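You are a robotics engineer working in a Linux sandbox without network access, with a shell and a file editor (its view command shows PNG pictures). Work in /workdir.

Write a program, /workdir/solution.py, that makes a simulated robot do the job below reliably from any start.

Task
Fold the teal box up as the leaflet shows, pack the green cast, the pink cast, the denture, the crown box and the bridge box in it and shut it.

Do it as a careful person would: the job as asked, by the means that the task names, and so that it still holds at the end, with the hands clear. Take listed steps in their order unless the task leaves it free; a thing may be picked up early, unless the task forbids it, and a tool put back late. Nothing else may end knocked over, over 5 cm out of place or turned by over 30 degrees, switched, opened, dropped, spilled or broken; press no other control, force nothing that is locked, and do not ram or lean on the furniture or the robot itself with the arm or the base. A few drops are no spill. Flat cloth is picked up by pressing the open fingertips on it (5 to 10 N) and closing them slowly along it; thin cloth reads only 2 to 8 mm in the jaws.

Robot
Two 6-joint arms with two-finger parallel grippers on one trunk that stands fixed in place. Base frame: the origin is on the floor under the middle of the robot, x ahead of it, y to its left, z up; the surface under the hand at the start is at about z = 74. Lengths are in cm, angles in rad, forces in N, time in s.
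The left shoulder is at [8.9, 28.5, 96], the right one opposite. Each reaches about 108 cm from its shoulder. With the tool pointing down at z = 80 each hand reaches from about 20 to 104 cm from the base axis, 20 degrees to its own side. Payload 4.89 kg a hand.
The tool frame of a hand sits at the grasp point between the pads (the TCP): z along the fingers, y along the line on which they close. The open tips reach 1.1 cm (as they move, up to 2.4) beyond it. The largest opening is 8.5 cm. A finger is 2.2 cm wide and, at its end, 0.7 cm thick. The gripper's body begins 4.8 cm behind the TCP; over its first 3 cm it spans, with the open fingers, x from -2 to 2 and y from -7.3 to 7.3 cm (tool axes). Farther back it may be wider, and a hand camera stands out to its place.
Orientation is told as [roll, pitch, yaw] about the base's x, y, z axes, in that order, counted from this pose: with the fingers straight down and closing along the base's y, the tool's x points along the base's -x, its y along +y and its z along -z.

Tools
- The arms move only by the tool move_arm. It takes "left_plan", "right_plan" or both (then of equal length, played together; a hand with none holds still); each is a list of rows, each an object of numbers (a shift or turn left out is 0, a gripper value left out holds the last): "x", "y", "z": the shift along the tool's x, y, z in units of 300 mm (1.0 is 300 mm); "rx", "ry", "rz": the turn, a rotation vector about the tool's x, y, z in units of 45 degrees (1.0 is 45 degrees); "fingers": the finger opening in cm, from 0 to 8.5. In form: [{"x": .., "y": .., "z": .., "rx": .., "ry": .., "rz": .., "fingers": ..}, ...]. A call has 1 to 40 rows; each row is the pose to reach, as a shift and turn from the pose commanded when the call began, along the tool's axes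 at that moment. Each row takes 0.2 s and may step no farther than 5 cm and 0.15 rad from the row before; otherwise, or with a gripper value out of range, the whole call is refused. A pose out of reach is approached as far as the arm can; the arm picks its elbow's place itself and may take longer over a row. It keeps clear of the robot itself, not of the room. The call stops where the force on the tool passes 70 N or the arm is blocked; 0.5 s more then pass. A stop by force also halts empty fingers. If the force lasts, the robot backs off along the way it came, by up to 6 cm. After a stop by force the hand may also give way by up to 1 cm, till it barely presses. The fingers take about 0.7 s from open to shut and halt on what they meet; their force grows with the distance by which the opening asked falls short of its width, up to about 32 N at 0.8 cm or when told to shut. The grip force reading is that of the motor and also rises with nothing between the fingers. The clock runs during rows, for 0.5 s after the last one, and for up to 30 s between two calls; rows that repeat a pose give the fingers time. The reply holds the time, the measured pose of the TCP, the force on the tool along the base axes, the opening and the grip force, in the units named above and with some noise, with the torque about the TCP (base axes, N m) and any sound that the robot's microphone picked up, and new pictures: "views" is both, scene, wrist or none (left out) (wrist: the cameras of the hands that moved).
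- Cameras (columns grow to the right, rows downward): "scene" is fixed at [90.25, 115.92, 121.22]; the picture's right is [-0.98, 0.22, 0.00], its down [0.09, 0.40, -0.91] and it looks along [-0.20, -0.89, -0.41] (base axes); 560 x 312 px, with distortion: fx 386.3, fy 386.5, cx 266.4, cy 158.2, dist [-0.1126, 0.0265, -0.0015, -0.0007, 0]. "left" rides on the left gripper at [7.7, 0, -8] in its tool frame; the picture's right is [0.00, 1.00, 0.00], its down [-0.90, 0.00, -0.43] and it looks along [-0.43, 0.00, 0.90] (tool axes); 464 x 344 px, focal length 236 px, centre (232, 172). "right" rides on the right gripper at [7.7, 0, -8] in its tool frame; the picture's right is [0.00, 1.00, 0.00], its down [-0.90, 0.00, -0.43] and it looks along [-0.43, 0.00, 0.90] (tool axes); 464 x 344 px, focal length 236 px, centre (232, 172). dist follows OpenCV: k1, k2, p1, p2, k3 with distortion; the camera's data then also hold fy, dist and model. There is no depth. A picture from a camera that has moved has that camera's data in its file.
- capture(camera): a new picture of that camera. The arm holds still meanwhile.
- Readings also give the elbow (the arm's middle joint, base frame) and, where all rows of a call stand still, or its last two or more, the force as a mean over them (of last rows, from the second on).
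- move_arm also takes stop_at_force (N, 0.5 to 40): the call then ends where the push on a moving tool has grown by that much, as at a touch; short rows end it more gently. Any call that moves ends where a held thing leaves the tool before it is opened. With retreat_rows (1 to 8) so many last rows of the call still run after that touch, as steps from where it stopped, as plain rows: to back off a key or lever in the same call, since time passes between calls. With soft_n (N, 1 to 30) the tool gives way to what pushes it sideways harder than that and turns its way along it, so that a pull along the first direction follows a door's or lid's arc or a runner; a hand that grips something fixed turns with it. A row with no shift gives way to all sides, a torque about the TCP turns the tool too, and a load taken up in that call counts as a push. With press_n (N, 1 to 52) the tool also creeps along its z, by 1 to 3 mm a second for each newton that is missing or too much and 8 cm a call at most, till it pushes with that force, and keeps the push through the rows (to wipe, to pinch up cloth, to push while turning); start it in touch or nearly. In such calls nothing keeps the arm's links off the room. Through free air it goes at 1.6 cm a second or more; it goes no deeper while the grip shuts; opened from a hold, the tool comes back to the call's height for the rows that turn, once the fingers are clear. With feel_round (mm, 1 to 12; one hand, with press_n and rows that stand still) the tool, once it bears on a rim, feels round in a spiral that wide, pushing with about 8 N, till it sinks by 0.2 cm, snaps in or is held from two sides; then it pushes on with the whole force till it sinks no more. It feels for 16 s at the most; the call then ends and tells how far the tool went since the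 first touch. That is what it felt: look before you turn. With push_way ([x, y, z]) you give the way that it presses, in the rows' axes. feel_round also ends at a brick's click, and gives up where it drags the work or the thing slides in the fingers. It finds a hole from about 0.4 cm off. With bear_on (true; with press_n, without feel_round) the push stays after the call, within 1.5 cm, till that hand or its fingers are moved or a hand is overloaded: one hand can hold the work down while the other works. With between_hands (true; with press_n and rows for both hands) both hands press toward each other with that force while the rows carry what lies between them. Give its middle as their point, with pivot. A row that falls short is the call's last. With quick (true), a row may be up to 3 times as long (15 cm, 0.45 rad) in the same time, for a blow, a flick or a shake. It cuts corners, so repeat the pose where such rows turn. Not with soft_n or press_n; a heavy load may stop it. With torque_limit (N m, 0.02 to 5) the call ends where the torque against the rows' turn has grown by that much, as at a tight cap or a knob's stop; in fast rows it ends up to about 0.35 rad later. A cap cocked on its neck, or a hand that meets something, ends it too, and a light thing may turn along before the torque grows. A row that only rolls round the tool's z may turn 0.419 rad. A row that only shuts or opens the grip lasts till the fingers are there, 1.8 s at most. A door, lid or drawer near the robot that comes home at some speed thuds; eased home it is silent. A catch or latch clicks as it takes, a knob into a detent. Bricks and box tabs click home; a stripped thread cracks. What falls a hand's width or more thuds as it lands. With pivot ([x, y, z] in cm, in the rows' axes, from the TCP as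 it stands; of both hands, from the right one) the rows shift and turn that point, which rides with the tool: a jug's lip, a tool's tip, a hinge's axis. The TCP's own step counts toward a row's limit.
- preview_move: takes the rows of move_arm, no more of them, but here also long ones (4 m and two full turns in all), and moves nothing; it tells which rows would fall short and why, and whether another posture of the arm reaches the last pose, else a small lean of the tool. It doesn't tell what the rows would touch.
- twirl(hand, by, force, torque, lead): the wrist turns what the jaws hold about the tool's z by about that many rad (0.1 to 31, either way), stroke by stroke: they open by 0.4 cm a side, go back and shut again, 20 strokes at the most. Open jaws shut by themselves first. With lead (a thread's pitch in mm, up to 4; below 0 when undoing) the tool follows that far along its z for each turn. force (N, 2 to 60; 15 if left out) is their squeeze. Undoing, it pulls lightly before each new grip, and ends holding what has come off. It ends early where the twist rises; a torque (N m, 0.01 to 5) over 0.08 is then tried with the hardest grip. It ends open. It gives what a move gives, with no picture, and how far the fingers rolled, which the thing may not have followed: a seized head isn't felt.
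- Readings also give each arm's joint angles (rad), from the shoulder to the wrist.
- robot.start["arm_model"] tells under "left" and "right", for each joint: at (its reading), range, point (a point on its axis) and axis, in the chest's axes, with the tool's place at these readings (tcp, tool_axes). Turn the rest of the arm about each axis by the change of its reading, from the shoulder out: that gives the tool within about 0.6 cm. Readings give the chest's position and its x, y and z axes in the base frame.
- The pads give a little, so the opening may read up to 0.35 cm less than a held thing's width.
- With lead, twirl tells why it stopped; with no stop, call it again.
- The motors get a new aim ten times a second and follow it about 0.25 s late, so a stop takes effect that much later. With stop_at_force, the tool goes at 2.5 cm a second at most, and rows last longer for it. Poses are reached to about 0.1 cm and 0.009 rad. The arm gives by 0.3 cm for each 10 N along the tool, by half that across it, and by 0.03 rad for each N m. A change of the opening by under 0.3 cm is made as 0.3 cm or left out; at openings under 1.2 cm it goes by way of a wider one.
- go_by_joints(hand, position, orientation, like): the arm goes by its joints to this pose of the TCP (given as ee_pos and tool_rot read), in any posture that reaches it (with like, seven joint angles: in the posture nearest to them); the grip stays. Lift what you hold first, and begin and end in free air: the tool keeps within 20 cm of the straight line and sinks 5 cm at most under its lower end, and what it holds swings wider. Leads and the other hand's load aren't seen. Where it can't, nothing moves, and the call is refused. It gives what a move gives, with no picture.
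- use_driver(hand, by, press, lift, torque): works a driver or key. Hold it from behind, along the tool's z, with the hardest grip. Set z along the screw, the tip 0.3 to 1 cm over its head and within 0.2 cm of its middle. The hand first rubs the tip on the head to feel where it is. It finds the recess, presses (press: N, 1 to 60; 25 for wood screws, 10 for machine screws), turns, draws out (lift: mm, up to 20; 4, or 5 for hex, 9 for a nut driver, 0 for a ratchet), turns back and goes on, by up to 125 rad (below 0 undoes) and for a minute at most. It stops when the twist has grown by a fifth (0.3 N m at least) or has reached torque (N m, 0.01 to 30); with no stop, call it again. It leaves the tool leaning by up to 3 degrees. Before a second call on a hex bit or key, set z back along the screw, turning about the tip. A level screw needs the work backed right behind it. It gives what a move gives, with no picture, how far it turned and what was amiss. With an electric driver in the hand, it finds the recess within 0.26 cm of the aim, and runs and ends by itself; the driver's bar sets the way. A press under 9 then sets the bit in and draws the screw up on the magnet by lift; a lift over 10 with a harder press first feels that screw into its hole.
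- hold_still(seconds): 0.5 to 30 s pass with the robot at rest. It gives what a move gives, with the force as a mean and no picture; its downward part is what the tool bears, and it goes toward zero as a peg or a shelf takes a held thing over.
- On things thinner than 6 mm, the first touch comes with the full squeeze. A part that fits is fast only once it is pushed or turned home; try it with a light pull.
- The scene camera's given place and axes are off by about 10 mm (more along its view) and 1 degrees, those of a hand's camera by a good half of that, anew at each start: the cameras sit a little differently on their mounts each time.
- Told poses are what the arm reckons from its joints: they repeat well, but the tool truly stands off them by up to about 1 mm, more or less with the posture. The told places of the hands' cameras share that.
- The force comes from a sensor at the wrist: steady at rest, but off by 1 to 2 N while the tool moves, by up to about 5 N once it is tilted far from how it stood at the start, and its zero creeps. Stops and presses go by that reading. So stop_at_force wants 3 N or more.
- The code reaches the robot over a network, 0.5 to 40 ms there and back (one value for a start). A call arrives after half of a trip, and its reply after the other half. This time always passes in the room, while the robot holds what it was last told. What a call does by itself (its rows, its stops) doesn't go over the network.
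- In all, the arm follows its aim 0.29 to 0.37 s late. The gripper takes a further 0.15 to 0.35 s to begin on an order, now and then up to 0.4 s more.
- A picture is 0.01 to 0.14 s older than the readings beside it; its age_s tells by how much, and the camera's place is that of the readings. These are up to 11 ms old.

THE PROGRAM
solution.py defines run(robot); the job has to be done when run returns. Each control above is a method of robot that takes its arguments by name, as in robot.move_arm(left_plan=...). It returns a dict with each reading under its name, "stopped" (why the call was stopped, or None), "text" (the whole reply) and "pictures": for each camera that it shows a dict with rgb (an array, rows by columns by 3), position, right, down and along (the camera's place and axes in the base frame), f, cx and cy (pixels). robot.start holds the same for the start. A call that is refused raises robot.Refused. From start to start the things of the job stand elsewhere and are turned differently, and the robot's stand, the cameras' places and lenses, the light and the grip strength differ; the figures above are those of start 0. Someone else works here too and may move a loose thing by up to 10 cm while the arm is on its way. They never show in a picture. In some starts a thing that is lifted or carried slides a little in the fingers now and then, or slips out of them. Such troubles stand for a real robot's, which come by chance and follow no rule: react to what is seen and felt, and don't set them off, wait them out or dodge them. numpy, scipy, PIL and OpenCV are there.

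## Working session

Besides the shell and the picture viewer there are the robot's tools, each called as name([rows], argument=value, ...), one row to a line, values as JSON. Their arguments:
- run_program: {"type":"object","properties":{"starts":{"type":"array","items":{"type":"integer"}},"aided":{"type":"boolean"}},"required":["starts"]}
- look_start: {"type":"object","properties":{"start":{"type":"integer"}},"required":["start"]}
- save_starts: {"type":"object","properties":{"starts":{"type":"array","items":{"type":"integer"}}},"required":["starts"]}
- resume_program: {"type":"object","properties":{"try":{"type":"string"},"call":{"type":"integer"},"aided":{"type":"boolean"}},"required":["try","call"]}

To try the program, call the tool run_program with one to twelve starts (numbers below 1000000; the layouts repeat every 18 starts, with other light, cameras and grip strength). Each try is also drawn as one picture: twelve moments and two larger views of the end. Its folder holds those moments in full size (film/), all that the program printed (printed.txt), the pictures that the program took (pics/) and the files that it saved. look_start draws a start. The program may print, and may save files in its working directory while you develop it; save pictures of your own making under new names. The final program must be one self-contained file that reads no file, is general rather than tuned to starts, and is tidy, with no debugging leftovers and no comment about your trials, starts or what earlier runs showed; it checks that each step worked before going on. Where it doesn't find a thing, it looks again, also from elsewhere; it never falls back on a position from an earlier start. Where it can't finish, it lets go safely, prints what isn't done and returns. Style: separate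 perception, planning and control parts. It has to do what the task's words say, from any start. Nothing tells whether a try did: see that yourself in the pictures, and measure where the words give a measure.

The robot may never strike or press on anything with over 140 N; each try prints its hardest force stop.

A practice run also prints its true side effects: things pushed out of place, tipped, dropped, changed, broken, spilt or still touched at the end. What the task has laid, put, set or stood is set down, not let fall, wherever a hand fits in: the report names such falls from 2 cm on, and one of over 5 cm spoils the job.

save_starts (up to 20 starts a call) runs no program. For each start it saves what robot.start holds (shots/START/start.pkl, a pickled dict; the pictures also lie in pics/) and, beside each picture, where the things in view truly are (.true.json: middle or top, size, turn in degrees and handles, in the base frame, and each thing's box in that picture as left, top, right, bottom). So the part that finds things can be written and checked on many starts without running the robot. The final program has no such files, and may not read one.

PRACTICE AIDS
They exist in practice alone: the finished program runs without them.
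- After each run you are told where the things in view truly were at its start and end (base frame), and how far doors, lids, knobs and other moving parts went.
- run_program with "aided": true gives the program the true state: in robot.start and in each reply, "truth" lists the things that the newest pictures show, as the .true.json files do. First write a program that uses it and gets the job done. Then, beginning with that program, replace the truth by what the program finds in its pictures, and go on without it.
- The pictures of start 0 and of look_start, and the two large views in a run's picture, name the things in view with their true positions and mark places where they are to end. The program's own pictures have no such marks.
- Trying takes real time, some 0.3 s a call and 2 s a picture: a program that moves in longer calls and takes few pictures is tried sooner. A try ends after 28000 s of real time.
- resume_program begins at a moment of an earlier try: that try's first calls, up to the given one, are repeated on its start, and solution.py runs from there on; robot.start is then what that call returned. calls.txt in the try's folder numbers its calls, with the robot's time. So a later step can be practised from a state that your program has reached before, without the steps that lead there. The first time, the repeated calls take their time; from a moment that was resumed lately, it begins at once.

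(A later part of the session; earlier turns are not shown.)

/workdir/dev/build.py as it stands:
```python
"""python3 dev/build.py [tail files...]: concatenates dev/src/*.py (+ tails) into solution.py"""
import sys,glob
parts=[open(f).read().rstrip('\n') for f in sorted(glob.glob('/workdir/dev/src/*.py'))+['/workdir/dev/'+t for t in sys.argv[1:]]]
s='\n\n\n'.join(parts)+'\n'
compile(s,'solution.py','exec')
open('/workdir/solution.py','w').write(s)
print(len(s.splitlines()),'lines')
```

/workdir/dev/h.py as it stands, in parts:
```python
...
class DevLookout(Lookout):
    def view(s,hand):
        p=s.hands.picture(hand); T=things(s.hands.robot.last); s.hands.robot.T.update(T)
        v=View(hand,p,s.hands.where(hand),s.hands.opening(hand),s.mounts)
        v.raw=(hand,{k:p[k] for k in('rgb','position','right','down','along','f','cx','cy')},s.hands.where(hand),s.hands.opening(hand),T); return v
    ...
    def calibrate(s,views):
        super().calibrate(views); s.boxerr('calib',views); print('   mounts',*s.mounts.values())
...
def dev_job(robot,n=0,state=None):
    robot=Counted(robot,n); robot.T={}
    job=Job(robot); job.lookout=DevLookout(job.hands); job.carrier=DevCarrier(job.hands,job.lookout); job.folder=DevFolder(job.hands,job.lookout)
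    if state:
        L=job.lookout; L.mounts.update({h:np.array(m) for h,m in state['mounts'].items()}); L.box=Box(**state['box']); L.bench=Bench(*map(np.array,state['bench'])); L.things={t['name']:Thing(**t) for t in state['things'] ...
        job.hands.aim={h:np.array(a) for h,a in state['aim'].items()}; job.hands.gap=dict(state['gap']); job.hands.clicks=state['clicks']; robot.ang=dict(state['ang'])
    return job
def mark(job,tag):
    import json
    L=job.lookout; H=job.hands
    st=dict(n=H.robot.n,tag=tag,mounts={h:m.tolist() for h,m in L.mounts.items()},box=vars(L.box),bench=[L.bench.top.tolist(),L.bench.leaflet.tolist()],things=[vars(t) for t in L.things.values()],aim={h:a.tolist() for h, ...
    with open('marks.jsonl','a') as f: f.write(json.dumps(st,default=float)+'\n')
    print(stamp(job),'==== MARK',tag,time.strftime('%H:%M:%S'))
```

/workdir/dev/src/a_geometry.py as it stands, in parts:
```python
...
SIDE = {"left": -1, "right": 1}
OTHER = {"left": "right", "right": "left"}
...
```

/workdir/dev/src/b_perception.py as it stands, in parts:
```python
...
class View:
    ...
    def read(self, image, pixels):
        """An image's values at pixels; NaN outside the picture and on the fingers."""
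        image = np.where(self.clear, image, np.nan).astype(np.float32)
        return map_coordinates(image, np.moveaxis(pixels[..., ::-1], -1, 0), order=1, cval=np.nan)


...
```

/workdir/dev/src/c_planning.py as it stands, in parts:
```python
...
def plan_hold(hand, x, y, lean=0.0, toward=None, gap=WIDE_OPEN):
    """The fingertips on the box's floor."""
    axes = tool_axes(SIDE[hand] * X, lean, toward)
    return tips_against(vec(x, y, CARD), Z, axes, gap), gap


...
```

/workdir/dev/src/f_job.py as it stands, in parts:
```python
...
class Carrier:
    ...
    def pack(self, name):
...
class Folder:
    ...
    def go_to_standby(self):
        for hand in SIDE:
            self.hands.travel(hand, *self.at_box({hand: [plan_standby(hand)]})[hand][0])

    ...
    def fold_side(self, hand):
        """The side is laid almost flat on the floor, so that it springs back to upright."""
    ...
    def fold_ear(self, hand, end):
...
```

run_program(starts=[0,6,10,14], aided=true)

```text
start 0: the program ran to its end; ended at 486 s after 247 calls; force stops 0; side effects: none; picture: runs/043_start0/film.png
truly, at the start (base frame, cm): teal box middle [70.1, 18.4, 74.1], turned -26.0 degrees; green cast middle [87.8, 61.0, 75.3], turned 139.0 degrees; teal box inside top [70.2, 18.5, 74.3], turned -26.0 degrees; pink cast middle [102.7, 57.6, 75.3], turned 34.0 degrees; denture middle [52.0, -7.0, 75.0], turned -132.0 degrees; crown box middle [71.9, -9.0, 75.1], turned -21.0 degrees; bridge box middle [44.0, 12.1, 75.1], turned -93.0 degrees; teal box left back ear middle [63.7, 33.5, 74.1], turned to 0.0 degrees (shut 90.0, open 0.0); teal box left side middle [59.0, 23.9, 74.1], turned to 0.0 degrees (shut 90.0, open 0.0); teal box inner wall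 middle [62.5, 3.1, 74.1], turned to -0.0 degrees (shut 90.0, open 0.0); teal box left lid wing middle [69.5, 42.8, 74.1], turned to 0.0 degrees (shut 90.0, open 0.0); teal box wall top middle [63.9, 5.8, 74.1], turned to -0.0 degrees (shut 90.0, open 0.0); teal box front wall middle [65.2, 8.6, 74.1], turned to -0.0 degrees (shut 90.0, open 0.0); teal box left front ear middle [54.2, 14.2, 74.1], turned to -0.0 degrees (shut 90.0, open 0.0); teal box back wall middle [74.9, 28.2, 74.1], turned to -0.0 degrees (shut 90.0, open 0.0); teal box right front ear middle [76.4, 3.2, 74.1], turned to -0.0 degrees (shut 90.0, open 0.0)
truly, at the end (base frame, cm): teal box middle [51.4, 4.8, 74.2], turned -62.0 degrees; green cast middle [53.9, -22.2, 75.3], turned 44.0 degrees; teal box inside top [51.6, 4.9, 74.3], turned -62.0 degrees; pink cast middle [66.2, -18.4, 75.3], turned -30.0 degrees; denture middle [84.9, -21.0, 75.0], turned 116.0 degrees; crown box middle [77.0, -28.9, 75.1], turned -61.0 degrees; bridge box middle [69.1, -37.0, 75.1], turned -151.0 degrees; teal box right side middle [55.9, -3.7, 76.9], turned to 90.3 degrees (shut 90.0, open 0.0); teal box left side middle [46.9, 13.3, 76.9], turned to 90.2 degrees (shut 90.0, open 0.0); teal box right back ear middle [65.8, -0.4, 76.9], turned to -35.4 degrees (shut 90.0, open 0.0); teal box left back ear middle [55.2, 19.6, 76.9], turned to -34.3 degrees (shut 90.0, open 0.0); teal box wall top middle [44.5, 1.1, 79.6], turned to 91.8 degrees (shut 90.0, open 0.0); teal box inner wall middle [44.8, 1.3, 76.9], turned to 87.4 degrees (shut 90.0, open 0.0); teal box front wall middle [44.2, 1.0, 76.9], turned to 89.5 degrees (shut 90.0, open 0.0); teal box back wall middle [61.1, 9.9, 74.2], turned to -0.1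 degrees (shut 90.0, open 0.0); teal box left lid wing middle [65.3, 24.9, 74.2], turned to 0.1 degrees (shut 90.0, open 0.0)
truly, parts that move: teal box left back ear turns from 90 (shut) to 0 (open) degrees: 0 at the start, -63.9 to 0.1 on the way, -34.3 at the end; teal box left side turns from 90 (shut) to 0 (open) degrees: 0 at the start, 0 to 156.5 on the way, 90.2 at the end; teal box inner wall turns from 90 (shut) to 0 (open) degrees: -0 at the start, -0 to 109.1 on the way, 87.4 at the end; teal box left lid wing turns from 90 (shut) to 0 (open) degrees: 0 at the start, 0 to 0.1 on the way, 0.1 at the end; teal box wall top turns from 90 (shut) to 0 (open) degrees: -0 at the start, -0 to 98.5 on the way, 91.8 at the end; teal box front wall turns from 90 (shut) to 0 (open) degrees: -0 at the start, -0 to 90.8 on the way, 89.5 at the end; teal box left front ear turns from 90 (shut) to 0 (open) degrees: -0 at the start, -64 to 145.2 on the way, 89.6 at the end; teal box back wall turns from 90 (shut) to 0 (open) degrees: -0 at the start, -0.1 to -0 on the way, -0.1 at the end
.01,0.04,0.1 | true LS=90 RS=90 LFE=90 RFE=90 LBE=-34 RBE=-35 FW=90 WT=91 IW=88 | seen RS=92
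Trouble while trying to fold the right back ear: something is under the fingers.
[237 t=470] look box 51.8,5.0,-62.4 err -0.00,0.04,0.0 | true LS=90 RS=90 LFE=90 RFE=90 LBE=-34 RBE=-35 FW=90 WT=91 IW=88 | seen RS=92
Trouble while trying to fold the right back ear: something is under the fingers.
[247 t=486] look box 51.4,4.8,-62.2 err 0.01,0.05,0.1 | true LS=90 RS=90 LFE=90 RFE=90 LBE=-34 RBE=-35 FW=90 WT=92 IW=87 | seen RS=92
Traceback (most recent call last):
  File "solution.py", line 2153, in run
    for h in('right','left'): F.fold_ear(h,'back')
                              ~~~~~~~~~~^^^^^^^^^^
  File "solution.py", line 1848, in fold_ear
    self.until(lambda: self.angle(name) > 60, action, hand, {f"{hand} side": (66, 102)}, f"fold the {name}")
    ~~~~~~~~~~^^^^^^^^^^^^^^^^^^^^^^^^^^^^^^^^^^^^^^^^^^^^^^^^^^^^^^^^^^^^^^^^^^^^^^^^^^^^^^^^^^^^^^^^^^^^^^
  File "solution.py", line 1779, in until
    raise Failure(f"could not {task}")
<run_path>.Failure: could not fold the right back ear
.
.
.
.
.
.
.
.
.
.
.
.
.
.
.
.
.
.
.
.
.
.
.
.
.
.
.
.
.
.
.
.
.
.
.
.
.
.
.
.
.
.
.
.
.
.
.
.
.
.
.
.
.
.
.
.
.
.
.
.
.
.
.
.
.
.
.
.
.
.
.
.
.
.
.
.
.
.
.
.
.
.
.
.
.
.
.
.
.
.
.
.
.
.
.
.
.
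.
.
.
.
.
.
.
.
.
.
.
.
.
.
.
.
.
.
.
.
.
.
.
.
.
.
.
.
.
.
.
.
.
.
.
.
.
.
.
.
.
.
.
.
.
.
.
.
.
.
.
.
.
.
.
.
.
.
.
.
.
.
.
.
.
.
.
.
.
.
.
.
.
.
.
.
.
.
.
.
.
.
.
.
.
.
.
.
.
.
.
.
.
.
.
.
.
.
.
.
.
.
.
.
.
.
.
.
.
.
.
.
.
.
.
.
.
.
.
.
.
.
.
.
.
.
.
.
.
.
.
.
.
.
.
.
.
.
.
.
.
.
.
.
.
.
.
.
.
.
.
.
.
.
.
.
.
.
.
.
.
.
.
.
.
.
.
.
.
.
.
.
.
.
.
.
.
.
.
.
.
.
.
.
.
.
.
.
.
.
.
.
.
.
.
.
.
.
.
.
.
.
.
.
.
.
.
.
.
.
.
.
.
.
.
.
.
.
.
.
.
.
.
.
.
.
.
.
.
.
.
.
.
.
.
.
.
.
.
.
.
.
.
.
.
.
.
.
.
.
.
.
.
.
.
.
.
.
.
.
.
.
.
.
.
.
.
.
.
.
.
.
.
.
.
.
.
.
.
.
.
.
.
.
.
.
.
.
.
.
.
.
.
.
.
.
.
.
.
.
.
.
.
.
.
.
.
.
.
.
.
.
.
.
.
.
.
.
.
.
.
.
.
.
.
.
.
.
.
.
.
.
.
.
.
.
.
.
.
.
.
.
.
.
.
.
.
.
.
.
.
.
.
.
.
.
.
.
.
.
.
.
.
.
.
.
.
.
.
.
.
.
.
.
.
.
.
.
.
.
.
.
.
.
.
.
.
.
.
.
.
.
.
.
.
.
.
.
.
.
.
.
.
.
.
.
.
.
.
.
.
.
.
.
.
.
.
.
.
.
.
.
.
.
.
.
.
.
.
.
.
.
.
.
.
.
.
.
.
.
.
.
.
.
.
.
.
.
.
.
.
.
.
.
.
.
.
.
.
.
.
.
.
.
.
.
.
.
.
.
.
.
.
.
.
.
.
.
.
.
.
.
.
.
.
.
.
.
.
.
.
.
.
.
.
.
.
.
.
.
.
.
.
.
.
.
.
.
.
.
.
.
.
.
.
.
.
.
.
.
.
.
.
.
.
.
.
.
.
.
.
.
.
.
.
.
.
.
.
.
.
.
.
.
.
.
.
.
.
.
.
.
.
.
.
.
.
.
.
.
.
.
.
.
.
.
.
.
.
.
.
.
.
.
.
.
.
.
.
.
.
.
.
.
.
.
.
.
.
.
.
.
.
.
.
.
.
.
.
.
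.
.
.

start 6: the program ran to its end; ended at 551 s after 288 calls; force stops 0; side effects: none; picture: runs/043_start6/film.png
truly, at the start (base frame, cm): teal box middle [83.1, 30.0, 74.1], turned 148.0 degrees; green cast middle [111.5, 49.6, 75.3], turned 36.0 degrees; teal box inside top [83.1, 29.9, 74.3], turned 148.0 degrees; pink cast middle [106.8, 60.3, 75.3], turned 71.0 degrees; denture middle [64.3, -11.4, 75.0], turned 49.0 degrees; crown box middle [45.4, 8.5, 75.1], turned 133.0 degrees; bridge box middle [48.6, -0.4, 75.1], turned 35.0 degrees; teal box lid flap middle [66.8, 3.4, 74.1], turned to 0.0 degrees (shut 90.0, open 0.0); teal box right side middle [72.6, 36.5, 74.1], turned to 0.0 degrees (shut 90.0, open 0.0); teal box right back ear middle [66.9, 27.4, 74.1], turned to 0.0 degrees (shut 90.0, open 0.0); teal box lid middle [72.0, 11.9, 74.1], turned to 0.0 degrees (shut 90.0, open 0.0); teal box right front ear middle [78.2, 45.7, 74.1], turned to -0.0 degrees (shut 90.0, open 0.0); teal box right lid wing middle [62.2, 17.5, 74.1], turned to 0.0 degrees (shut 90.0, open 0.0); teal box left lid wing middle [81.4, 5.6, 74.1], turned to 0.0 degrees (shut 90.0, open 0.0)
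truly, at the end (base frame, cm): teal box middle [53.9, -0.7, 74.2], turned -54.0 degrees; green cast middle [69.5, -22.7, 75.3], turned -24.0 degrees; teal box inside top [54.0, -0.6, 74.3], turned -54.0 degrees; pink cast middle [58.3, -26.0, 75.3], turned 9.0 degrees; denture middle [79.1, -30.0, 75.0], turned 122.0 degrees; crown box middle [85.1, -21.1, 75.1], turned 35.0 degrees; bridge box middle [70.2, -36.0, 75.1], turned 35.0 degrees; teal box left side middle [48.2, 7.1, 76.9], turned to 90.2 degrees (shut 90.0, open 0.0); teal box right side middle [59.6, -8.5, 76.9], turned to 90.4 degrees (shut 90.0, open 0.0); teal box left back ear middle [55.5, 14.5, 76.9], turned to -35.0 degrees (shut 90.0, open 0.0); teal box right back ear middle [68.8, -3.8, 76.9], turned to -34.1 degrees (shut 90.0, open 0.0); teal box wall top middle [47.5, -5.3, 79.6], turned to 92.7 degrees (shut 90.0, open 0.0); teal box inner wall middle [47.8, -5.1, 76.9], turned to 86.6 degrees (shut 90.0, open 0.0); teal box front wall middle [47.3, -5.5, 76.9], turned to 89.5 degrees (shut 90.0, open 0.0); teal box back wall middle [62.7, 5.7, 74.2], turned to -0.1 degrees (shut 90.0, open 0.0); teal box left lid wing middle [64.7, 21.2, 74.2], turned to 0.1 degrees (shut 90.0, open 0.0)
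truly, parts that move: teal box lid flap turns from 90 (shut) to 0 (open) degrees: 0 at the start, 0 to 0 on the way, 0 at the end; teal box right side turns from 90 (shut) to 0 (open) degrees: 0 at the start, 0 to 156.5 on the way, 90.4 at the end; teal box right back ear turns from 90 (shut) to 0 (open) degrees: 0 at the start, -63.9 to 0.2 on the way, -34.1 at the end; teal box lid turns from 90 (shut) to 0 (open) degrees: 0 at the start, 0 to 0 on the way, 0 at the end; teal box right front ear turns from 90 (shut) to 0 (open) degrees: -0 at the start, -64 to 143.9 on the way, 89.6 at the end; teal box right lid wing turns from 90 (shut) to 0 (open) degrees: 0 at the start, 0 to 0.2 on the way, 0.2 at the end; teal box left lid wing turns from 90 (shut) to 0 (open) degrees: 0 at the start, 0 to 0.1 on the way, 0.1 at the end; teal box front wall turns from 90 (shut) to 0 (open) degrees: -0 at the start, -0 to 90.8 on the way, 89.5 at the end
05,-0.1 | true LS=90 RS=90 LFE=90 RFE=90 LBE=-35 RBE=-34 FW=90 WT=92 IW=87 | seen RS=93
Trouble while trying to fold the right back ear: something is under the fingers.
[278 t=535] look box 54.2,-0.5,-54.3 err -0.02,0.08,-0.1 | true LS=90 RS=90 LFE=90 RFE=90 LBE=-35 RBE=-34 FW=90 WT=92 IW=87 | seen RS=93
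Trouble while trying to fold the right back ear: something is under the fingers.
[288 t=550] look box 53.9,-0.7,-54.0 err -0.03,0.03,-0.1 | true LS=90 RS=90 LFE=90 RFE=90 LBE=-35 RBE=-34 FW=90 WT=93 IW=87 | seen RS=93
Traceback (most recent call last):
  File "solution.py", line 2153, in run
    for h in('right','left'): F.fold_ear(h,'back')
                              ~~~~~~~~~~^^^^^^^^^^
  File "solution.py", line 1848, in fold_ear
    self.until(lambda: self.angle(name) > 60, action, hand, {f"{hand} side": (66, 102)}, f"fold the {name}")
    ~~~~~~~~~~^^^^^^^^^^^^^^^^^^^^^^^^^^^^^^^^^^^^^^^^^^^^^^^^^^^^^^^^^^^^^^^^^^^^^^^^^^^^^^^^^^^^^^^^^^^^^^
  File "solution.py", line 1779, in until
    raise Failure(f"could not {task}")
<run_path>.Failure: could not fold the right back ear
.
.
.
.
.
.
.
.
.
.
.
.
.
.
.
.
.
.
.
.
.
.
.
.
.
.
.
.
.
.
.
.
.
.
.
.
.
.
.
.
.
.
.
.
.
.
.
.
.
.
.
.
.
.
.
.
.
.
.
.
.
.
.
.
.
.
.
.
.
.
.
.
.
.
.
.
.
.
.
.
.
.
.
.
.
.
.
.
.
.
.
.
.
.
.
.
.
.
.
.
.
.
.
.
.
.
.
.
.
.
.
.
.
.
.
.
.
.
.
.
.
.
.
.
.
.
.
.
.
.
.
.
.
.
.
.
.
.
.
.
.
.
.
.
.
.
.
.
.
.
.
.
.
.
.
.
.
.
.
.
.
.
.
.
.
.
.
.
.
.
.
.
.
.
.
.
.
.
.
.
.
.
.
.
.
.
.
.
.
.
.
.
.
.
.
.
.
.
.
.
.
.
.
.
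.
.
.
.
.
.
.
.
.
.
.
.
.
.
.
.
.
.
.
.
.
.
.
.
.
.
.
.
.
.
.
.
.
.
.
.
.
.
.
.
.
.
.
.
.
.
.
.
.
.
.
.
.
.
.
.
.
.
.
.
.
.
.
.
.
.
.
.
.
.
.
.
.
.
.
.
.
.
.
.
.
.
.
.
.
.
.
.
.
.
.
.
.
.
.
.
.
.
.
.
.
.
.
.
.
.
.
.
.
.
.
.
.
.
.
.
.
.
.
.
.
.
.
.
.
.
.
.
.
.
.
.
.
.
.
.
.
.
.
.
.
.
.
.
.
.
.
.
.
.
.
.
.
.
.
.
.
.
.
.
.
.
.
.
.
.
.
.
.
.
.
.
.
.
.
.
.
.
.
.
.
.
.
.
.
.
.
.
.
.
.
.
.
.
.
.
.
.
.
.
.
.
.
.
.
.
.
.
.
.
.
.
.
.
.
.
.
.
.
.
.
.
.
.
.
.
.
.
.
.
.
.
.
.
.
.
.
.
.
.
.
.
.
.
.
.
.
.
.
.
.
.
.
.
.
.
.
.
.
.
.
.
.
.
.
.
.
.
.
.
.
.
.
.
.
.
.
.
.
.
.
.
.
.
.
.
.
.
.
.
.
.
.
.
.
.
.
.
.
.
.
.
.
.
.
.
.
.
.
.
.
.
.
.
.
.
.
.
.
.
.
.
.
.
.
.
.
.
.
.
.
.
.
.
.
.
.
.
.
.
.
.
.
.
.
.
.
.
.
.
.
.
.
.
.
.
.
.
.
.
.
.
.
.
.
.
.
.
.
.
.
.
.
.
.
.
.
.
.
.
.
.
.
.
.
.
.
.
.
.
.
.
.
.
.
.
.
.
.
.
.
.
.
.
.
.
.
.
.
.
.
.
.
.
.
.
.
.
.
.
.
.
.
.
.
.
.
.
.
.
.
.
.
.
.
.
.
.
.
.
.
.
.
.
.
.
.
.
.
.
.
.
.
.
.
.
.
.
.
.
.
.
.
.
.
.
.
.
.
.
.
.
.
.
.
.
.
.
.
.
.
.
.
.
.
.
.
.
.
.
.
.
.
.
.
.

start 10: the program ran to its end; ended at 572 s after 299 calls; force stops 0; side effects: none; picture: runs/043_start10/film.png
truly, at the start (base frame, cm): teal box middle [76.0, 34.3, 74.1], turned -15.0 degrees; green cast middle [106.1, 68.1, 75.3], turned 134.0 degrees; teal box inside top [76.0, 34.5, 74.3], turned -15.0 degrees; pink cast middle [107.3, 48.9, 75.3], turned -176.0 degrees; denture middle [67.4, -4.4, 75.0], turned -79.0 degrees; crown box middle [46.0, 8.7, 75.1], turned 37.0 degrees; bridge box middle [53.0, 3.4, 75.1], turned 97.0 degrees; teal box inner wall middle [71.6, 17.8, 74.1], turned to -0.0 degrees (shut 90.0, open 0.0); teal box wall top middle [72.4, 20.8, 74.1], turned to -0.0 degrees (shut 90.0, open 0.0); teal box left side middle [64.0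, 37.5, 74.1], turned to 0.0 degrees (shut 90.0, open 0.0); teal box left back ear middle [66.7, 47.9, 74.1], turned to 0.0 degrees (shut 90.0, open 0.0); teal box left front ear middle [61.3, 27.1, 74.1], turned to -0.0 degrees (shut 90.0, open 0.0); teal box front wall middle [73.2, 23.7, 74.1], turned to -0.0 degrees (shut 90.0, open 0.0); teal box left lid wing middle [70.6, 58.1, 74.1], turned to 0.0 degrees (shut 90.0, open 0.0); teal box back wall middle [78.8, 44.9, 74.1], turned to -0.0 degrees (shut 90.0, open 0.0); teal box right front ear middle [85.2, 20.7, 74.1], turned to -0.0 degrees (shut 90.0, open 0.0)
truly, at the end (base frame, cm): teal box middle [52.0, 12.7, 74.2], turned -59.0 degrees; green cast middle [66.1, -9.3, 75.3], turned 79.0 degrees; teal box inside top [52.1, 12.8, 74.3], turned -59.0 degrees; pink cast middle [52.8, -13.6, 75.3], turned 130.0 degrees; denture middle [73.1, -21.0, 75.0], turned 118.0 degrees; crown box middle [84.1, -20.0, 75.1], turned -60.0 degrees; bridge box middle [72.1, -32.0, 75.1], turned 31.0 degrees; teal box right side middle [56.9, 4.4, 76.9], turned to 90.4 degrees (shut 90.0, open 0.0); teal box left side middle [47.1, 21.0, 76.9], turned to 90.3 degrees (shut 90.0, open 0.0); teal box right back ear middle [66.6, 8.2, 76.9], turned to -36.1 degrees (shut 90.0, open 0.0); teal box left back ear middle [55.0, 27.7, 76.9], turned to -34.7 degrees (shut 90.0, open 0.0); teal box wall top middle [45.3, 8.7, 79.6], turned to 91.0 degrees (shut 90.0, open 0.0); teal box inner wall middle [45.6, 8.9, 76.9], turned to 88.3 degrees (shut 90.0, open 0.0); teal box front wall middle [45.0, 8.5, 76.9], turned to 89.5 degrees (shut 90.0, open 0.0); teal box back wall middle [61.4, 18.3, 74.2], turned to -0.0 degrees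 (shut 90.0, open 0.0); teal box right lid wing middle [76.4, 14.1, 74.2], turned to 0.1 degrees (shut 90.0, open 0.0)
truly, parts that move: teal box inner wall turns from 90 (shut) to 0 (open) degrees: -0 at the start, -0 to 109.5 on the way, 88.3 at the end; teal box wall top turns from 90 (shut) to 0 (open) degrees: -0 at the start, -0 to 98.5 on the way, 91 at the end; teal box left side turns from 90 (shut) to 0 (open) degrees: 0 at the start, 0 to 156.7 on the way, 90.3 at the end; teal box left back ear turns from 90 (shut) to 0 (open) degrees: 0 at the start, -64.6 to 0 on the way, -34.7 at the end; teal box left front ear turns from 90 (shut) to 0 (open) degrees: -0 at the start, -64.7 to 145.6 on the way, 89.6 at the end; teal box front wall turns from 90 (shut) to 0 (open) degrees: -0 at the start, -0 to 90.8 on the way, 89.5 at the end; teal box left lid wing turns from 90 (shut) to 0 (open) degrees: 0 at the start, 0 to 0.1 on the way, 0.1 at the end; teal box back wall turns from 90 (shut) to 0 (open) degrees: -0 at the start, -0.1 to 0.2 on the way, -0 at the end
,0.19,0.0 | true LS=90 RS=90 LFE=90 RFE=90 LBE=-35 RBE=-36 FW=90 WT=90 IW=89 | seen RS=92
Trouble while trying to fold the right back ear: something is under the fingers.
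[289 t=556] look box 52.2,12.8,-59.3 err -0.06,0.18,0.1 | true LS=90 RS=90 LFE=90 RFE=90 LBE=-35 RBE=-36 FW=90 WT=90 IW=89 | seen RS=92
Trouble while trying to fold the right back ear: something is under the fingers.
[299 t=572] look box 52.0,12.7,-59.2 err -0.05,0.19,0.1 | true LS=90 RS=90 LFE=90 RFE=90 LBE=-35 RBE=-36 FW=90 WT=91 IW=88 | seen RS=92
Traceback (most recent call last):
  File "solution.py", line 2153, in run
    for h in('right','left'): F.fold_ear(h,'back')
                              ~~~~~~~~~~^^^^^^^^^^
  File "solution.py", line 1848, in fold_ear
    self.until(lambda: self.angle(name) > 60, action, hand, {f"{hand} side": (66, 102)}, f"fold the {name}")
    ~~~~~~~~~~^^^^^^^^^^^^^^^^^^^^^^^^^^^^^^^^^^^^^^^^^^^^^^^^^^^^^^^^^^^^^^^^^^^^^^^^^^^^^^^^^^^^^^^^^^^^^^
  File "solution.py", line 1779, in until
    raise Failure(f"could not {task}")
<run_path>.Failure: could not fold the right back ear
.
.
.
.
.
.
.
.
.
.
.
.
.
.
.
.
.
.
.
.
.
.
.
.
.
.
.
.
.
.
.
.
.
.
.
.
.
.
.
.
.
.
.
.
.
.
.
.
.
.
.
.
.
.
.
.
.
.
.
.
.
.
.
.
.
.
.
.
.
.
.
.
.
.
.
.
.
.
.
.
.
.
.
.
.
.
.
.
.
.
.
.
.
.
.
.
.
.
.
.
.
.
.
.
.
.
.
.
.
.
.
.
.
.
.
.
.
.
.
.
.
.
.
.
.
.
.
.
.
.
.
.
.
.
.
.
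.
.
.
.
.
.
.
.
.
.
.
.
.
.
.
.
.
.
.
.
.
.
.
.
.
.
.
.
.
.
.
.
.
.
.
.
.
.
.
.
.
.
.
.
.
.
.
.
.
.
.
.
.
.
.
.
.
.
.
.
.
.
.
.
.
.
.
.
.
.
.
.
.
.
.
.
.
.
.
.
.
.
.
.
.
.
.
.
.
.
.
.
.
.
.
.
.
.
.
.
.
.
.
.
.
.
.
.
.
.
.
.
.
.
.
.
.
.
.
.
.
.
.
.
.
.
.
.
.
.
.
.
.
.
.
.
.
.
.
.
.
.
.
.
.
.
.
.
.
.
.
.
.
.
.
.
.
.
.
.
.
.
.
.
.
.
.
.
.
.
.
.
.
.
.
.
.
.
.
.
.
.
.
.
.
.
.
.
.
.
.
.
.
.
.
.
.
.
.
.
.
.
.
.
.
.
.
.
.
.
.
.
.
.
.
.
.
.
.
.
.
.
.
.
.
.
.
.
.
.
.
.
.
.
.
.
.
.
.
.
.
.
.
.
.
.
.
.
.
.
.
.
.
.
.
.
.
.
.
.
.
.
.
.
.
.
.
.
.
.
.
.
.
.
.
.
.
.
.
.
.
.
.
.
.
.
.
.
.
.
.
.
.
.
.
.
.
.
.
.
.
.
.
.
.
.
.
.
.
.
.
.
.
.
.
.
.
.
.
.
.
.
.
.
.
.
.
.
.
.
.
.
.
.
.
.
.
.
.
.
.
.
.
.
.
.
.
.
.
.
.
.
.
.
.
.
.
.
.
.
.
.
.
.
.
.
.
.
.
.
.
.
.
.
.
.
.
.
.
.
.
.
.
.
.
.
.
.
.
.
.
.
.
.
.
.
.
.
.
.
.
.
.
.
.
.
.
.
.
.
.
.
.
.
.
.
.
.
.
.
.
.
.
.
.
.
.
.
.
.
.
.
.
.
.
.
.
.
.
.
.
.
.
.
.
.
.
.
.
.
.
.
.
.
.
.
.
.
.
.
.
.
.
.
.
.
.
.
.
.
.
.
.
.
.
.
.
.
.
.
.
.
.
.
.
.
.
.
.
.
.
.
.
.
.
.
.
.
.
.
.
.
.
.
.
.
.
.
.
.
.
.
.
.
.
.
.
.
.
.
.
.
.
.
.
.
.
.
.
.
.
.
.
.
.
.
.
.
.
.
.
.
.
.
.
.
.
.
.
.
.
.
.
.
.
.
.
.
.
.
.
.
.
.

start 14: the program ran to its end; ended at 491 s after 246 calls; force stops 0; side effects: none; picture: runs/043_start14/film.png
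truly, at the start (base frame, cm): teal box middle [77.0, 29.7, 74.1], turned -57.0 degrees; green cast middle [89.0, 60.5, 75.3], turned 85.0 degrees; teal box inside top [77.2, 29.8, 74.3], turned -57.0 degrees; pink cast middle [109.8, 59.7, 75.3], turned 74.0 degrees; denture middle [68.6, -4.7, 75.0], turned -116.0 degrees; crown box middle [53.1, 5.2, 75.1], turned 60.0 degrees; bridge box middle [49.9, -2.9, 75.1], turned 165.0 degrees; teal box left side middle [70.3, 40.1, 74.1], turned to 0.0 degrees (shut 90.0, open 0.0); teal box left front ear middle [61.2, 34.2, 74.1], turned to -0.0 degrees (shut 90.0, open 0.0); teal box left back ear middle [79.3, 45.9, 74.1], turned to 0.0 degrees (shut 90.0, open 0.0); teal box front wall middle [67.8, 23.7, 74.1], turned to -0.0 degrees (shut 90.0, open 0.0); teal box back wall middle [86.2, 35.6, 74.1], turned to -0.0 degrees (shut 90.0, open 0.0); teal box left lid wing middle [89.1, 50.9, 74.1], turned to 0.0 degrees (shut 90.0, open 0.0); teal box wall top middle [65.2, 22.1, 74.1], turned to -0.0 degrees (shut 90.0, open 0.0); teal box inner wall middle [62.7, 20.4, 74.1], turned to -0.0 degrees (shut 90.0, open 0.0); teal box right front ear middle [74.7, 13.4, 74.1], turned to -0.0 degrees (shut 90.0, open 0.0)
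truly, at the end (base frame, cm): teal box middle [51.8, 4.1, 74.2], turned -62.0 degrees; green cast middle [56.0, -22.0, 75.3], turned 47.0 degrees; teal box inside top [51.9, 4.2, 74.3], turned -62.0 degrees; pink cast middle [70.5, -15.4, 75.3], turned 24.0 degrees; denture middle [74.0, -26.0, 75.0], turned 118.0 degrees; bridge box middle [70.0, -36.0, 75.1], turned -149.0 degrees; teal box left side middle [47.2, 12.6, 76.9], turned to 90.1 degrees (shut 90.0, open 0.0); teal box right side middle [56.4, -4.3, 76.9], turned to 90.0 degrees (shut 90.0, open 0.0); teal box left back ear middle [55.4, 19.0, 76.9], turned to -35.0 degrees (shut 90.0, open 0.0); teal box right back ear middle [66.2, -0.8, 76.9], turned to -32.3 degrees (shut 90.0, open 0.0); teal box wall top middle [44.9, 0.4, 79.6], turned to 91.1 degrees (shut 90.0, open 0.0); teal box inner wall middle [45.2, 0.6, 76.9], turned to 88.1 degrees (shut 90.0, open 0.0); teal box front wall middle [44.6, 0.2, 76.9], turned to 89.5 degrees (shut 90.0, open 0.0); teal box back wall middle [61.4, 9.3, 74.2], turned to -0.1 degrees (shut 90.0, open 0.0); teal box right lid wing middle [76.2, 4.5, 74.2], turned to 0.0 degrees (shut 90.0, open 0.0); teal box left lid wing middle [65.5, 24.4, 74.2], turned to 0.0 degrees (shut 90.0, open 0.0)
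truly, parts that move: teal box left side turns from 90 (shut) to 0 (open) degrees: 0 at the start, 0 to 156.9 on the way, 90.1 at the end; teal box left front ear turns from 90 (shut) to 0 (open) degrees: -0 at the start, -65.1 to 143.8 on the way, 89.6 at the end; teal box left back ear turns from 90 (shut) to 0 (open) degrees: 0 at the start, -65 to 0 on the way, -35 at the end; teal box front wall turns from 90 (shut) to 0 (open) degrees: -0 at the start, -0 to 90.8 on the way, 89.5 at the end; teal box back wall turns from 90 (shut) to 0 (open) degrees: -0 at the start, -0.1 to 0.1 on the way, -0.1 at the end; teal box left lid wing turns from 90 (shut) to 0 (open) degrees: 0 at the start, 0 to 0 on the way, 0 at the end; teal box wall top turns from 90 (shut) to 0 (open) degrees: -0 at the start, -0 to 98.4 on the way, 91.1 at the end; teal box inner wall turns from 90 (shut) to 0 (open) degrees: -0 at the start, -0 to 108.6 on the way, 88.1 at the end
0.13,0.13,0.1 | true LS=90 RS=90 LFE=90 RFE=90 LBE=-35 RBE=-32 FW=90 WT=91 IW=88 | seen RS=92
Trouble while trying to fold the right back ear: something is under the fingers.
[236 t=475] look box 52.0,4.2,-61.8 err 0.14,0.15,0.1 | true LS=90 RS=90 LFE=90 RFE=90 LBE=-35 RBE=-32 FW=90 WT=91 IW=88 | seen RS=92
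Trouble while trying to fold the right back ear: something is under the fingers.
[246 t=491] look box 51.8,4.1,-61.6 err 0.14,0.11,0.0 | true LS=90 RS=90 LFE=90 RFE=90 LBE=-35 RBE=-32 FW=90 WT=91 IW=88 | seen RS=92
Traceback (most recent call last):
  File "solution.py", line 2153, in run
    for h in('right','left'): F.fold_ear(h,'back')
                              ~~~~~~~~~~^^^^^^^^^^
  File "solution.py", line 1848, in fold_ear
    self.until(lambda: self.angle(name) > 60, action, hand, {f"{hand} side": (66, 102)}, f"fold the {name}")
    ~~~~~~~~~~^^^^^^^^^^^^^^^^^^^^^^^^^^^^^^^^^^^^^^^^^^^^^^^^^^^^^^^^^^^^^^^^^^^^^^^^^^^^^^^^^^^^^^^^^^^^^^
  File "solution.py", line 1779, in until
    raise Failure(f"could not {task}")
<run_path>.Failure: could not fold the right back ear
.
.
.
.
.
.
.
.
.
.
.
.
.
.
.
.
.
.
.
.
.
.
.
.
.
.
.
.
.
.
.
.
.
.
.
.
.
.
.
.
.
.
.
.
.
.
.
.
.
.
.
.
.
.
.
.
.
.
.
.
.
.
.
.
.
.
.
.
.
.
.
.
.
.
.
.
.
.
.
.
.
.
.
.
.
.
.
.
.
.
.
.
.
.
.
.
.
.
.
.
.
.
.
.
.
.
.
.
.
.
.
.
.
.
.
.
.
.
.
.
.
.
.
.
.
.
.
.
.
.
.
.
.
.
.
.
.
.
.
.
.
.
.
.
.
.
.
.
.
.
.
.
.
.
.
.
.
.
.
.
.
.
.
.
.
.
.
.
.
.
.
.
.
.
.
.
.
.
.
.
.
.
.
.
.
.
.
.
.
.
.
.
.
.
.
.
.
.
.
.
.
.
.
.
.
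.
.
.
.
.
.
.
.
.
.
.
.
.
.
.
.
.
.
.
.
.
.
.
.
.
.
.
.
.
.
.
.
.
.
.
.
.
.
.
.
.
.
.
.
.
.
.
.
.
.
.
.
.
.
.
.
.
.
.
.
.
.
.
.
.
.
.
.
.
.
.
.
.
.
.
.
.
.
.
.
.
.
.
.
.
.
.
.
.
.
.
.
.
.
.
.
.
.
.
.
.
.
.
.
.
.
.
.
.
.
.
.
.
.
.
.
.
.
.
.
.
.
.
.
.
.
.
.
.
.
.
.
.
.
.
.
.
.
.
.
.
.
.
.
.
.
.
.
.
.
.
.
.
.
.
.
.
.
.
.
.
.
.
.
.
.
.
.
.
.
.
.
.
.
.
.
.
.
.
.
.
.
.
.
.
.
.
.
.
.
.
.
.
.
.
.
.
.
.
.
.
.
.
.
.
.
.
.
.
.
.
.
.
.
.
.
.
.
.
.
.
.
.
.
.
.
.
.
.
.
.
.
.
.
.
.
.
.
.
.
.
.
.
.
.
.
.
.
.
.
.
.
.
.
.
.
.
.
.
.
.
.
.
.
.
.
.
.
.
.
.
.
.
.
.
.
.
.
.
.
.
.
.
.
.
.
.
.
.
.
.
.
.
.
.
.
.
.
.
.
.
.
.
.
.
.
.
.
.
.
.
.
.
.
.
.
.
.
.
.
.
.
.
.
.
.
.
.
.
.
.
.
.
.
.
.
.
.
.
.
.
.
.
.
.
.
.
.
.
.
.
.
.
.
.
.
.
.
.
.
.
.
.
.
.
.
.
.
.
.
.
.
.
.
.
.
.
.
.
.
.
.
.
.
.
.
.
.
.
.
.
.
.
.
.
.
.
.
.
.
.
.
.
.
.
.
.
.
.
.
.
.
.
.
.
.
.
.
.
.
.
.
.
.
.
.
.
.
.
.
.
.
.
.
.
.
.
.
.
.
.
.
.
.
.
.
.
.
.
.
.
.
.
.
.
.
.
.
.
.
.
.
.
.
.
.
.
.
.
.
.
.
.
.
.
.
.
.
.
.
.
.
.
.
.
.
.
.
.
.
.
.
.
.
.
```

```bash
cd /workdir; grep -v '^\.$' runs/043_start10/printed.txt | cut -c1-190 | sed -n '8,200p' | grep -v -e taken -e carried -e ' down ' | head -75; for s in 0 6 14; do grep -e Trouble -e STOPPED -e 'NOT FOUND' -e FAILED -e 'MARK room' runs/043_start$s/printed.txt | cut -c1-150 | uniq -c; done
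```

```text
[25 t=51] spot crown box 1v true 46.0,8.7,74.0,37 tilt 0 err -0.04,-0.04,-1 m0.09
[35 t=69] spot crown box 1v true 84.1,-20.0,74.0,-60 tilt 0 err -0.14,0.01,2 m0.10
[37 t=76] spot bridge box 1v true 53.0,3.4,74.0,97 tilt 0 err 0.04,-0.04,-1 m0.10
[47 t=94] spot bridge box 1v true 72.1,-32.0,74.0,31 tilt 0 err -0.05,-0.01,0 m0.11
[49 t=98] spot denture 1v true 67.4,-4.4,74.0,-79 tilt 0 err 0.00,0.07,1 m0.06
[59 t=117] spot denture 1v true 73.1,-21.0,74.0,118 tilt 0 err -0.06,-0.01,-1 m0.05
   expected [ 76.   34.4 -14.7] ['left'] [62 t=124] blank box 76.0,34.3,-14.9 err -0.11,0.19,0.1 | true  | seen 
   expected [ 46.5   6.2 -14.7] ['left'] [68 t=140] blank box 50.9,9.7,-18.9 err -0.10,0.14,-0.0 | true  | seen 
   expected [ 50.9   9.8 -18.9] ['left', 'right'] [71 t=145] blank box 51.0,9.7,-18.9 err 0.02,0.21,-0.2 | true  | seen 
   expected [ 46.6   6.4 -14. ] ['left', 'right'] [78 t=156] blank box 47.0,6.5,-15.0 err -0.01,0.14,-0.2 | true  | seen 
   expected [ 47.    6.6 -15.2] ['left', 'right'] [81 t=157] blank box 47.0,6.5,-14.9 err -0.03,0.12,-0.2 | true  | seen 
   expected [ 42.8  10.4 -63.7] ['left', 'right'] [88 t=169] blank box 43.6,9.2,-47.7 err -0.12,0.17,-0.2 | true  | seen 
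   expected [ 43.7   9.4 -47.8] ['left', 'right'] [91 t=171] blank box 43.6,9.2,-47.6 err -0.16,0.11,-0.1 | true  | seen 
   expected [ 42.9  10.2 -64.1] ['left', 'right'] [98 t=182] blank box 42.9,9.9,-60.7 err -0.15,0.02,-0.1 | true  | seen 
   expected [ 42.8  10.1 -60.9] ['left', 'right'] [101 t=184] blank box 42.9,9.9,-60.7 err -0.18,0.04,-0.0 | true  | seen 
   expected [ 52.8  13.3 -59.9] ['left', 'right'] [108 t=195] blank box 52.0,12.8,-59.8 err -0.13,0.11,0.0 | true  | seen 
[112 t=209] spot pink cast 1v true 107.3,48.9,74.0,-176 tilt 0 err 0.47,-0.04,2 m0.08
[122 t=227] spot pink cast 1v true 52.8,-13.6,74.0,130 tilt 0 err 0.18,-0.30,2 m0.08
[124 t=234] spot green cast 1v true 106.1,68.1,74.0,134 tilt 0 err 0.49,-0.03,-0 m0.08
[135 t=255] spot green cast 1v true 66.1,-9.3,74.0,79 tilt 0 err 0.27,-0.25,2 m0.07
[135 t=255] ==== MARK room 04:13:22
[139 t=267] calib box 52.0,12.8,-59.9 err -0.11,0.11,0.1 | true  | seen 
   mounts [ 0.74  0.4  -0.43  0.65 -0.35  0.14] [-0.53 -0.34  0.45 -0.76 -0.34  0.29]
[139 t=267] ==== MARK ready 04:13:32
[154 t=301] look box 52.0,12.9,-59.8 err -0.11,0.09,-0.1 | true RS=92 RFE=-36 RBE=-36 | seen RS=93
[169 t=334] look box 52.1,12.8,-59.8 err -0.08,0.12,-0.0 | true LS=92 RS=92 LFE=-35 RFE=-36 LBE=-35 RBE=-36 | seen LS=92
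[169 t=334] ==== MARK sides 04:14:45
[181 t=360] look box 52.1,12.8,-59.9 err -0.07,0.13,0.0 | true LS=92 RS=84 LFE=-35 RFE=84 LBE=-35 RBE=-36 | seen RS=85
[193 t=387] look box 52.1,12.8,-60.0 err -0.10,0.12,0.1 | true LS=84 RS=84 LFE=85 RFE=84 LBE=-35 RBE=-36 | seen LS=84
[193 t=387] ==== MARK ears 04:15:44
[208 t=418] look box 52.3,12.9,-59.8 err -0.12,0.15,0.0 | true LS=84 RS=84 LFE=85 RFE=84 LBE=-35 RBE=-36 FW=44 WT=1 IW=1 | seen FW=43 IW=3
[208 t=418] ==== MARK raised 04:16:15
   STOPPED 224 stopped in row 2 (right hand): the held thing left the tool; the commanded pose is now the measured one
   STOPPED 225 stopped in row 1 (right hand): the held thing left the tool; the commanded pose is now the measured one
   STOPPED 228 stopped in row 3 (right hand): the held thing left the tool; the commanded pose is now the measured one
[240 t=472] look box 52.3,12.9,-59.9 err -0.07,0.22,0.0 | true LS=90 RS=90 LFE=90 RFE=90 LBE=-35 RBE=-36 FW=90 WT=70 IW=105 | seen FW=89
   HEARD 261 click, click
[269 t=525] look box 52.5,13.0,-59.6 err -0.10,0.21,0.1 | true LS=90 RS=90 LFE=90 RFE=90 LBE=-35 RBE=-36 FW=90 WT=90 IW=89 | seen FW=89
[269 t=525] ==== MARK front 04:18:13
Trouble while trying to fold the right back ear: something is under the fingers.
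[279 t=541] look box 52.4,12.9,-59.5 err -0.06,0.19,0.0 | true LS=90 RS=90 LFE=90 RFE=90 LBE=-35 RBE=-36 FW=90 WT=90 IW=89 | seen RS=92
Trouble while trying to fold the right back ear: something is under the fingers.
[289 t=556] look box 52.2,12.8,-59.3 err -0.06,0.18,0.1 | true LS=90 RS=90 LFE=90 RFE=90 LBE=-35 RBE=-36 FW=90 WT=90 IW=89 | seen RS=92
Trouble while trying to fold the right back ear: something is under the fingers.
[299 t=572] look box 52.0,12.7,-59.2 err -0.05,0.19,0.1 | true LS=90 RS=90 LFE=90 RFE=90 LBE=-35 RBE=-36 FW=90 WT=91 IW=88 | seen RS=92
Traceback (most recent call last):
  File "solution.py", line 2153, in run
    for h in('right','left'): F.fold_ear(h,'back')
                              ~~~~~~~~~~^^^^^^^^^^
  File "solution.py", line 1848, in fold_ear
    self.until(lambda: self.angle(name) > 60, action, hand, {f"{hand} side": (66, 102)}, f"fold the {name}")
    ~~~~~~~~~~^^^^^^^^^^^^^^^^^^^^^^^^^^^^^^^^^^^^^^^^^^^^^^^^^^^^^^^^^^^^^^^^^^^^^^^^^^^^^^^^^^^^^^^^^^^^^^
  File "solution.py", line 1779, in until
    raise Failure(f"could not {task}")
<run_path>.Failure: could not fold the right back ear

      1 [115 t=223] ==== MARK room 04:12:38
      3 Trouble while trying to fold the right back ear: something is under the fingers.
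      1 [156 t=288] ==== MARK room 04:14:14
      3 Trouble while trying to fold the right back ear: something is under the fingers.
      1 [114 t=227] ==== MARK room 04:12:48
      3 Trouble while trying to fold the right back ear: something is under the fingers.
```

```bash
cd /workdir; python3 - <<'E'
s=open('dev/h.py').read()
s+='''
import contextlib,sys
def run(robot):
    with open('out.txt','w',buffering=1) as f, contextlib.redirect_stdout(f):
        st=globals().get('STATE'); job=dev_job(robot,st['n'] if st else 0,st)
        try: main(job,st['tag'] if st else None)
        except Exception: traceback.print_exc(file=f)
def stages(job):
    F=job.folder
    def ready(): F.go_to_standby(); job.lookout.calibrate([job.lookout.view(h) for h in SIDE])
    return [('room',job.make_room),('ready',ready),('sides',lambda:[F.fold_side(h) for h in('right','left')]),('ears',lambda:[F.fold_ear(h,'front') for h in('right','left')]),
      ('raised',F.raise_front),('front',F.lock_front),('backears',lambda:[F.fold_ear(h,'back') for h in('right','left')]),('wings',F.fold_wings),('flap',F.fold_flap),
      ('packed',lambda:job.pack()),('shut',F.shut)]
def main(job,tag):
    S=stages(job); names=[n for n,_ in S]
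    for n,f in S[names.index(tag)+1 if tag else 0:names.index(CFG.get('last','shut'))+1]: f(); mark(job,n)
'''
open('dev/h.py','w').write(s)
open('dev/go.py','w').write('''"""python3 dev/go.py [run_folder tag] [k=v ...] [extra.py]: dev build, optionally resuming at a mark"""
import sys,json,subprocess
a=[x for x in sys.argv[1:] if '=' not in x and not x.endswith('.py')]; t=''
if a:
    st=[m for m in map(json.loads,open(f'/workdir/runs/{a[0]}/marks.jsonl')) if m['tag']==a[1]][-1]; t+=f'STATE={st!r}\\n'; print('resume runs/'+a[0],'call',st['n'])
for x in sys.argv[1:]:
    if '=' in x: k,v=x.split('='); t+=f'CFG[{k!r}]={v!r}\\n'
open('/workdir/dev/_tail.py','w').write(t+'\\n')
subprocess.run(['python3','/workdir/dev/build.py','aid.py','h.py','_tail.py']+[x for x in sys.argv[1:] if x.endswith('.py')])
''')
E
cat > dev/ed.py <<'E'
def sub(p,a,b):
    import glob
    p=glob.glob('/workdir/dev/src/'+p+'*.py')[0] if len(p)==1 else '/workdir/dev/'+p
    s=open(p).read(); assert s.count(a)==1,(p,a,s.count(a)); open(p,'w').write(s.replace(a,b))
E
cd dev; python3 - <<'E'
from ed import sub
sub('f','''        holding = plan_hold(OTHER[hand], -SIDE[hand] * 4, 2.5 if end == "front" else -2, 10)''','''        holding = plan_hold(OTHER[hand], -SIDE[hand] * 4, 2.5 if end == "front" else -0.5, 10, gap=6)''')
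E
cd ..; python3 dev/go.py 043_start10 raised verbose=1 last=flap
```

```text
2160 lines
resume runs/043_start10 call 208
```

resume_program(try="runs/043_start10", call=208, aided=true)

```text
start 10: the program ran to its end; ended at 616 s after 94 calls; force stops 0; side effects: none; picture: runs/044_start10/film.png
truly, at the start (base frame, cm): teal box middle [76.0, 34.3, 74.1], turned -15.0 degrees; green cast middle [106.1, 68.1, 75.3], turned 134.0 degrees; teal box inside top [76.0, 34.5, 74.3], turned -15.0 degrees; pink cast middle [107.3, 48.9, 75.3], turned -176.0 degrees; denture middle [67.4, -4.4, 75.0], turned -79.0 degrees; crown box middle [46.0, 8.7, 75.1], turned 37.0 degrees; bridge box middle [53.0, 3.4, 75.1], turned 97.0 degrees; teal box inner wall middle [71.6, 17.8, 74.1], turned to -0.0 degrees (shut 90.0, open 0.0); teal box wall top middle [72.4, 20.8, 74.1], turned to -0.0 degrees (shut 90.0, open 0.0); teal box left side middle [64.0, 37.5, 74.1], turned to 0.0 degrees (shut 90.0, open 0.0); teal box left back ear middle [66.7, 47.9, 74.1], turned to 0.0 degrees (shut 90.0, open 0.0); teal box left front ear middle [61.3, 27.1, 74.1], turned to -0.0 degrees (shut 90.0, open 0.0); teal box front wall middle [73.2, 23.7, 74.1], turned to -0.0 degrees (shut 90.0, open 0.0); teal box left lid wing middle [70.6, 58.1, 74.1], turned to 0.0 degrees (shut 90.0, open 0.0); teal box back wall middle [78.8, 44.9, 74.1], turned to -0.0 degrees (shut 90.0, open 0.0); teal box right front ear middle [85.2, 20.7, 74.1], turned to -0.0 degrees (shut 90.0, open 0.0)
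truly, at the end (base frame, cm): teal box middle [52.6, 12.7, 74.1], turned -60.0 degrees; green cast middle [66.1, -9.3, 75.3], turned 79.0 degrees; teal box inside top [52.8, 12.8, 74.3], turned -60.0 degrees; pink cast middle [52.8, -13.6, 75.3], turned 130.0 degrees; denture middle [73.1, -21.0, 75.0], turned 118.0 degrees; crown box middle [84.1, -20.0, 75.1], turned -60.0 degrees; bridge box middle [72.1, -32.0, 75.1], turned 31.0 degrees; teal box right lid wing middle [73.6, 12.7, 83.4], turned to 48.3 degrees (shut 90.0, open 0.0); teal box left lid wing middle [62.9, 30.9, 83.5], turned to 51.9 degrees (shut 90.0, open 0.0); teal box left side middle [47.7, 21.0, 76.9], turned to 90.0 degrees (shut 90.0, open 0.0); teal box right side middle [57.5, 4.4, 76.9], turned to 90.0 degrees (shut 90.0, open 0.0); teal box right back ear middle [63.0, 11.0, 76.9], turned to 86.0 degrees (shut 90.0, open 0.0); teal box left back ear middle [56.1, 22.6, 76.9], turned to 86.2 degrees (shut 90.0, open 0.0); teal box wall top middle [45.9, 8.7, 79.6], turned to 92.7 degrees (shut 90.0, open 0.0); teal box lid middle [68.8, 22.2, 82.0], turned to -0.1 degrees (shut 90.0, open 0.0); teal box inner wall middle [46.2, 8.9, 76.9], turned to 86.5 degrees (shut 90.0, open 0.0)
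truly, parts that move: teal box inner wall turns from 90 (shut) to 0 (open) degrees: -0 at the start, -0 to 109.4 on the way, 86.5 at the end; teal box wall top turns from 90 (shut) to 0 (open) degrees: -0 at the start, -0 to 98.4 on the way, 92.7 at the end; teal box left side turns from 90 (shut) to 0 (open) degrees: 0 at the start, 0 to 156.7 on the way, 90 at the end; teal box left back ear turns from 90 (shut) to 0 (open) degrees: 0 at the start, -64.6 to 147.9 on the way, 86.2 at the end; teal box left front ear turns from 90 (shut) to 0 (open) degrees: -0 at the start, -64.7 to 145.6 on the way, 89.6 at the end; teal box front wall turns from 90 (shut) to 0 (open) degrees: -0 at the start, -0 to 90.8 on the way, 89.5 at the end; teal box left lid wing turns from 90 (shut) to 0 (open) degrees: 0 at the start, 0 to 118.1 on the way, 51.9 at the end; teal box back wall turns from 90 (shut) to 0 (open) degrees: -0 at the start, -0.1 to 87.3 on the way, 36.4 at the end
```

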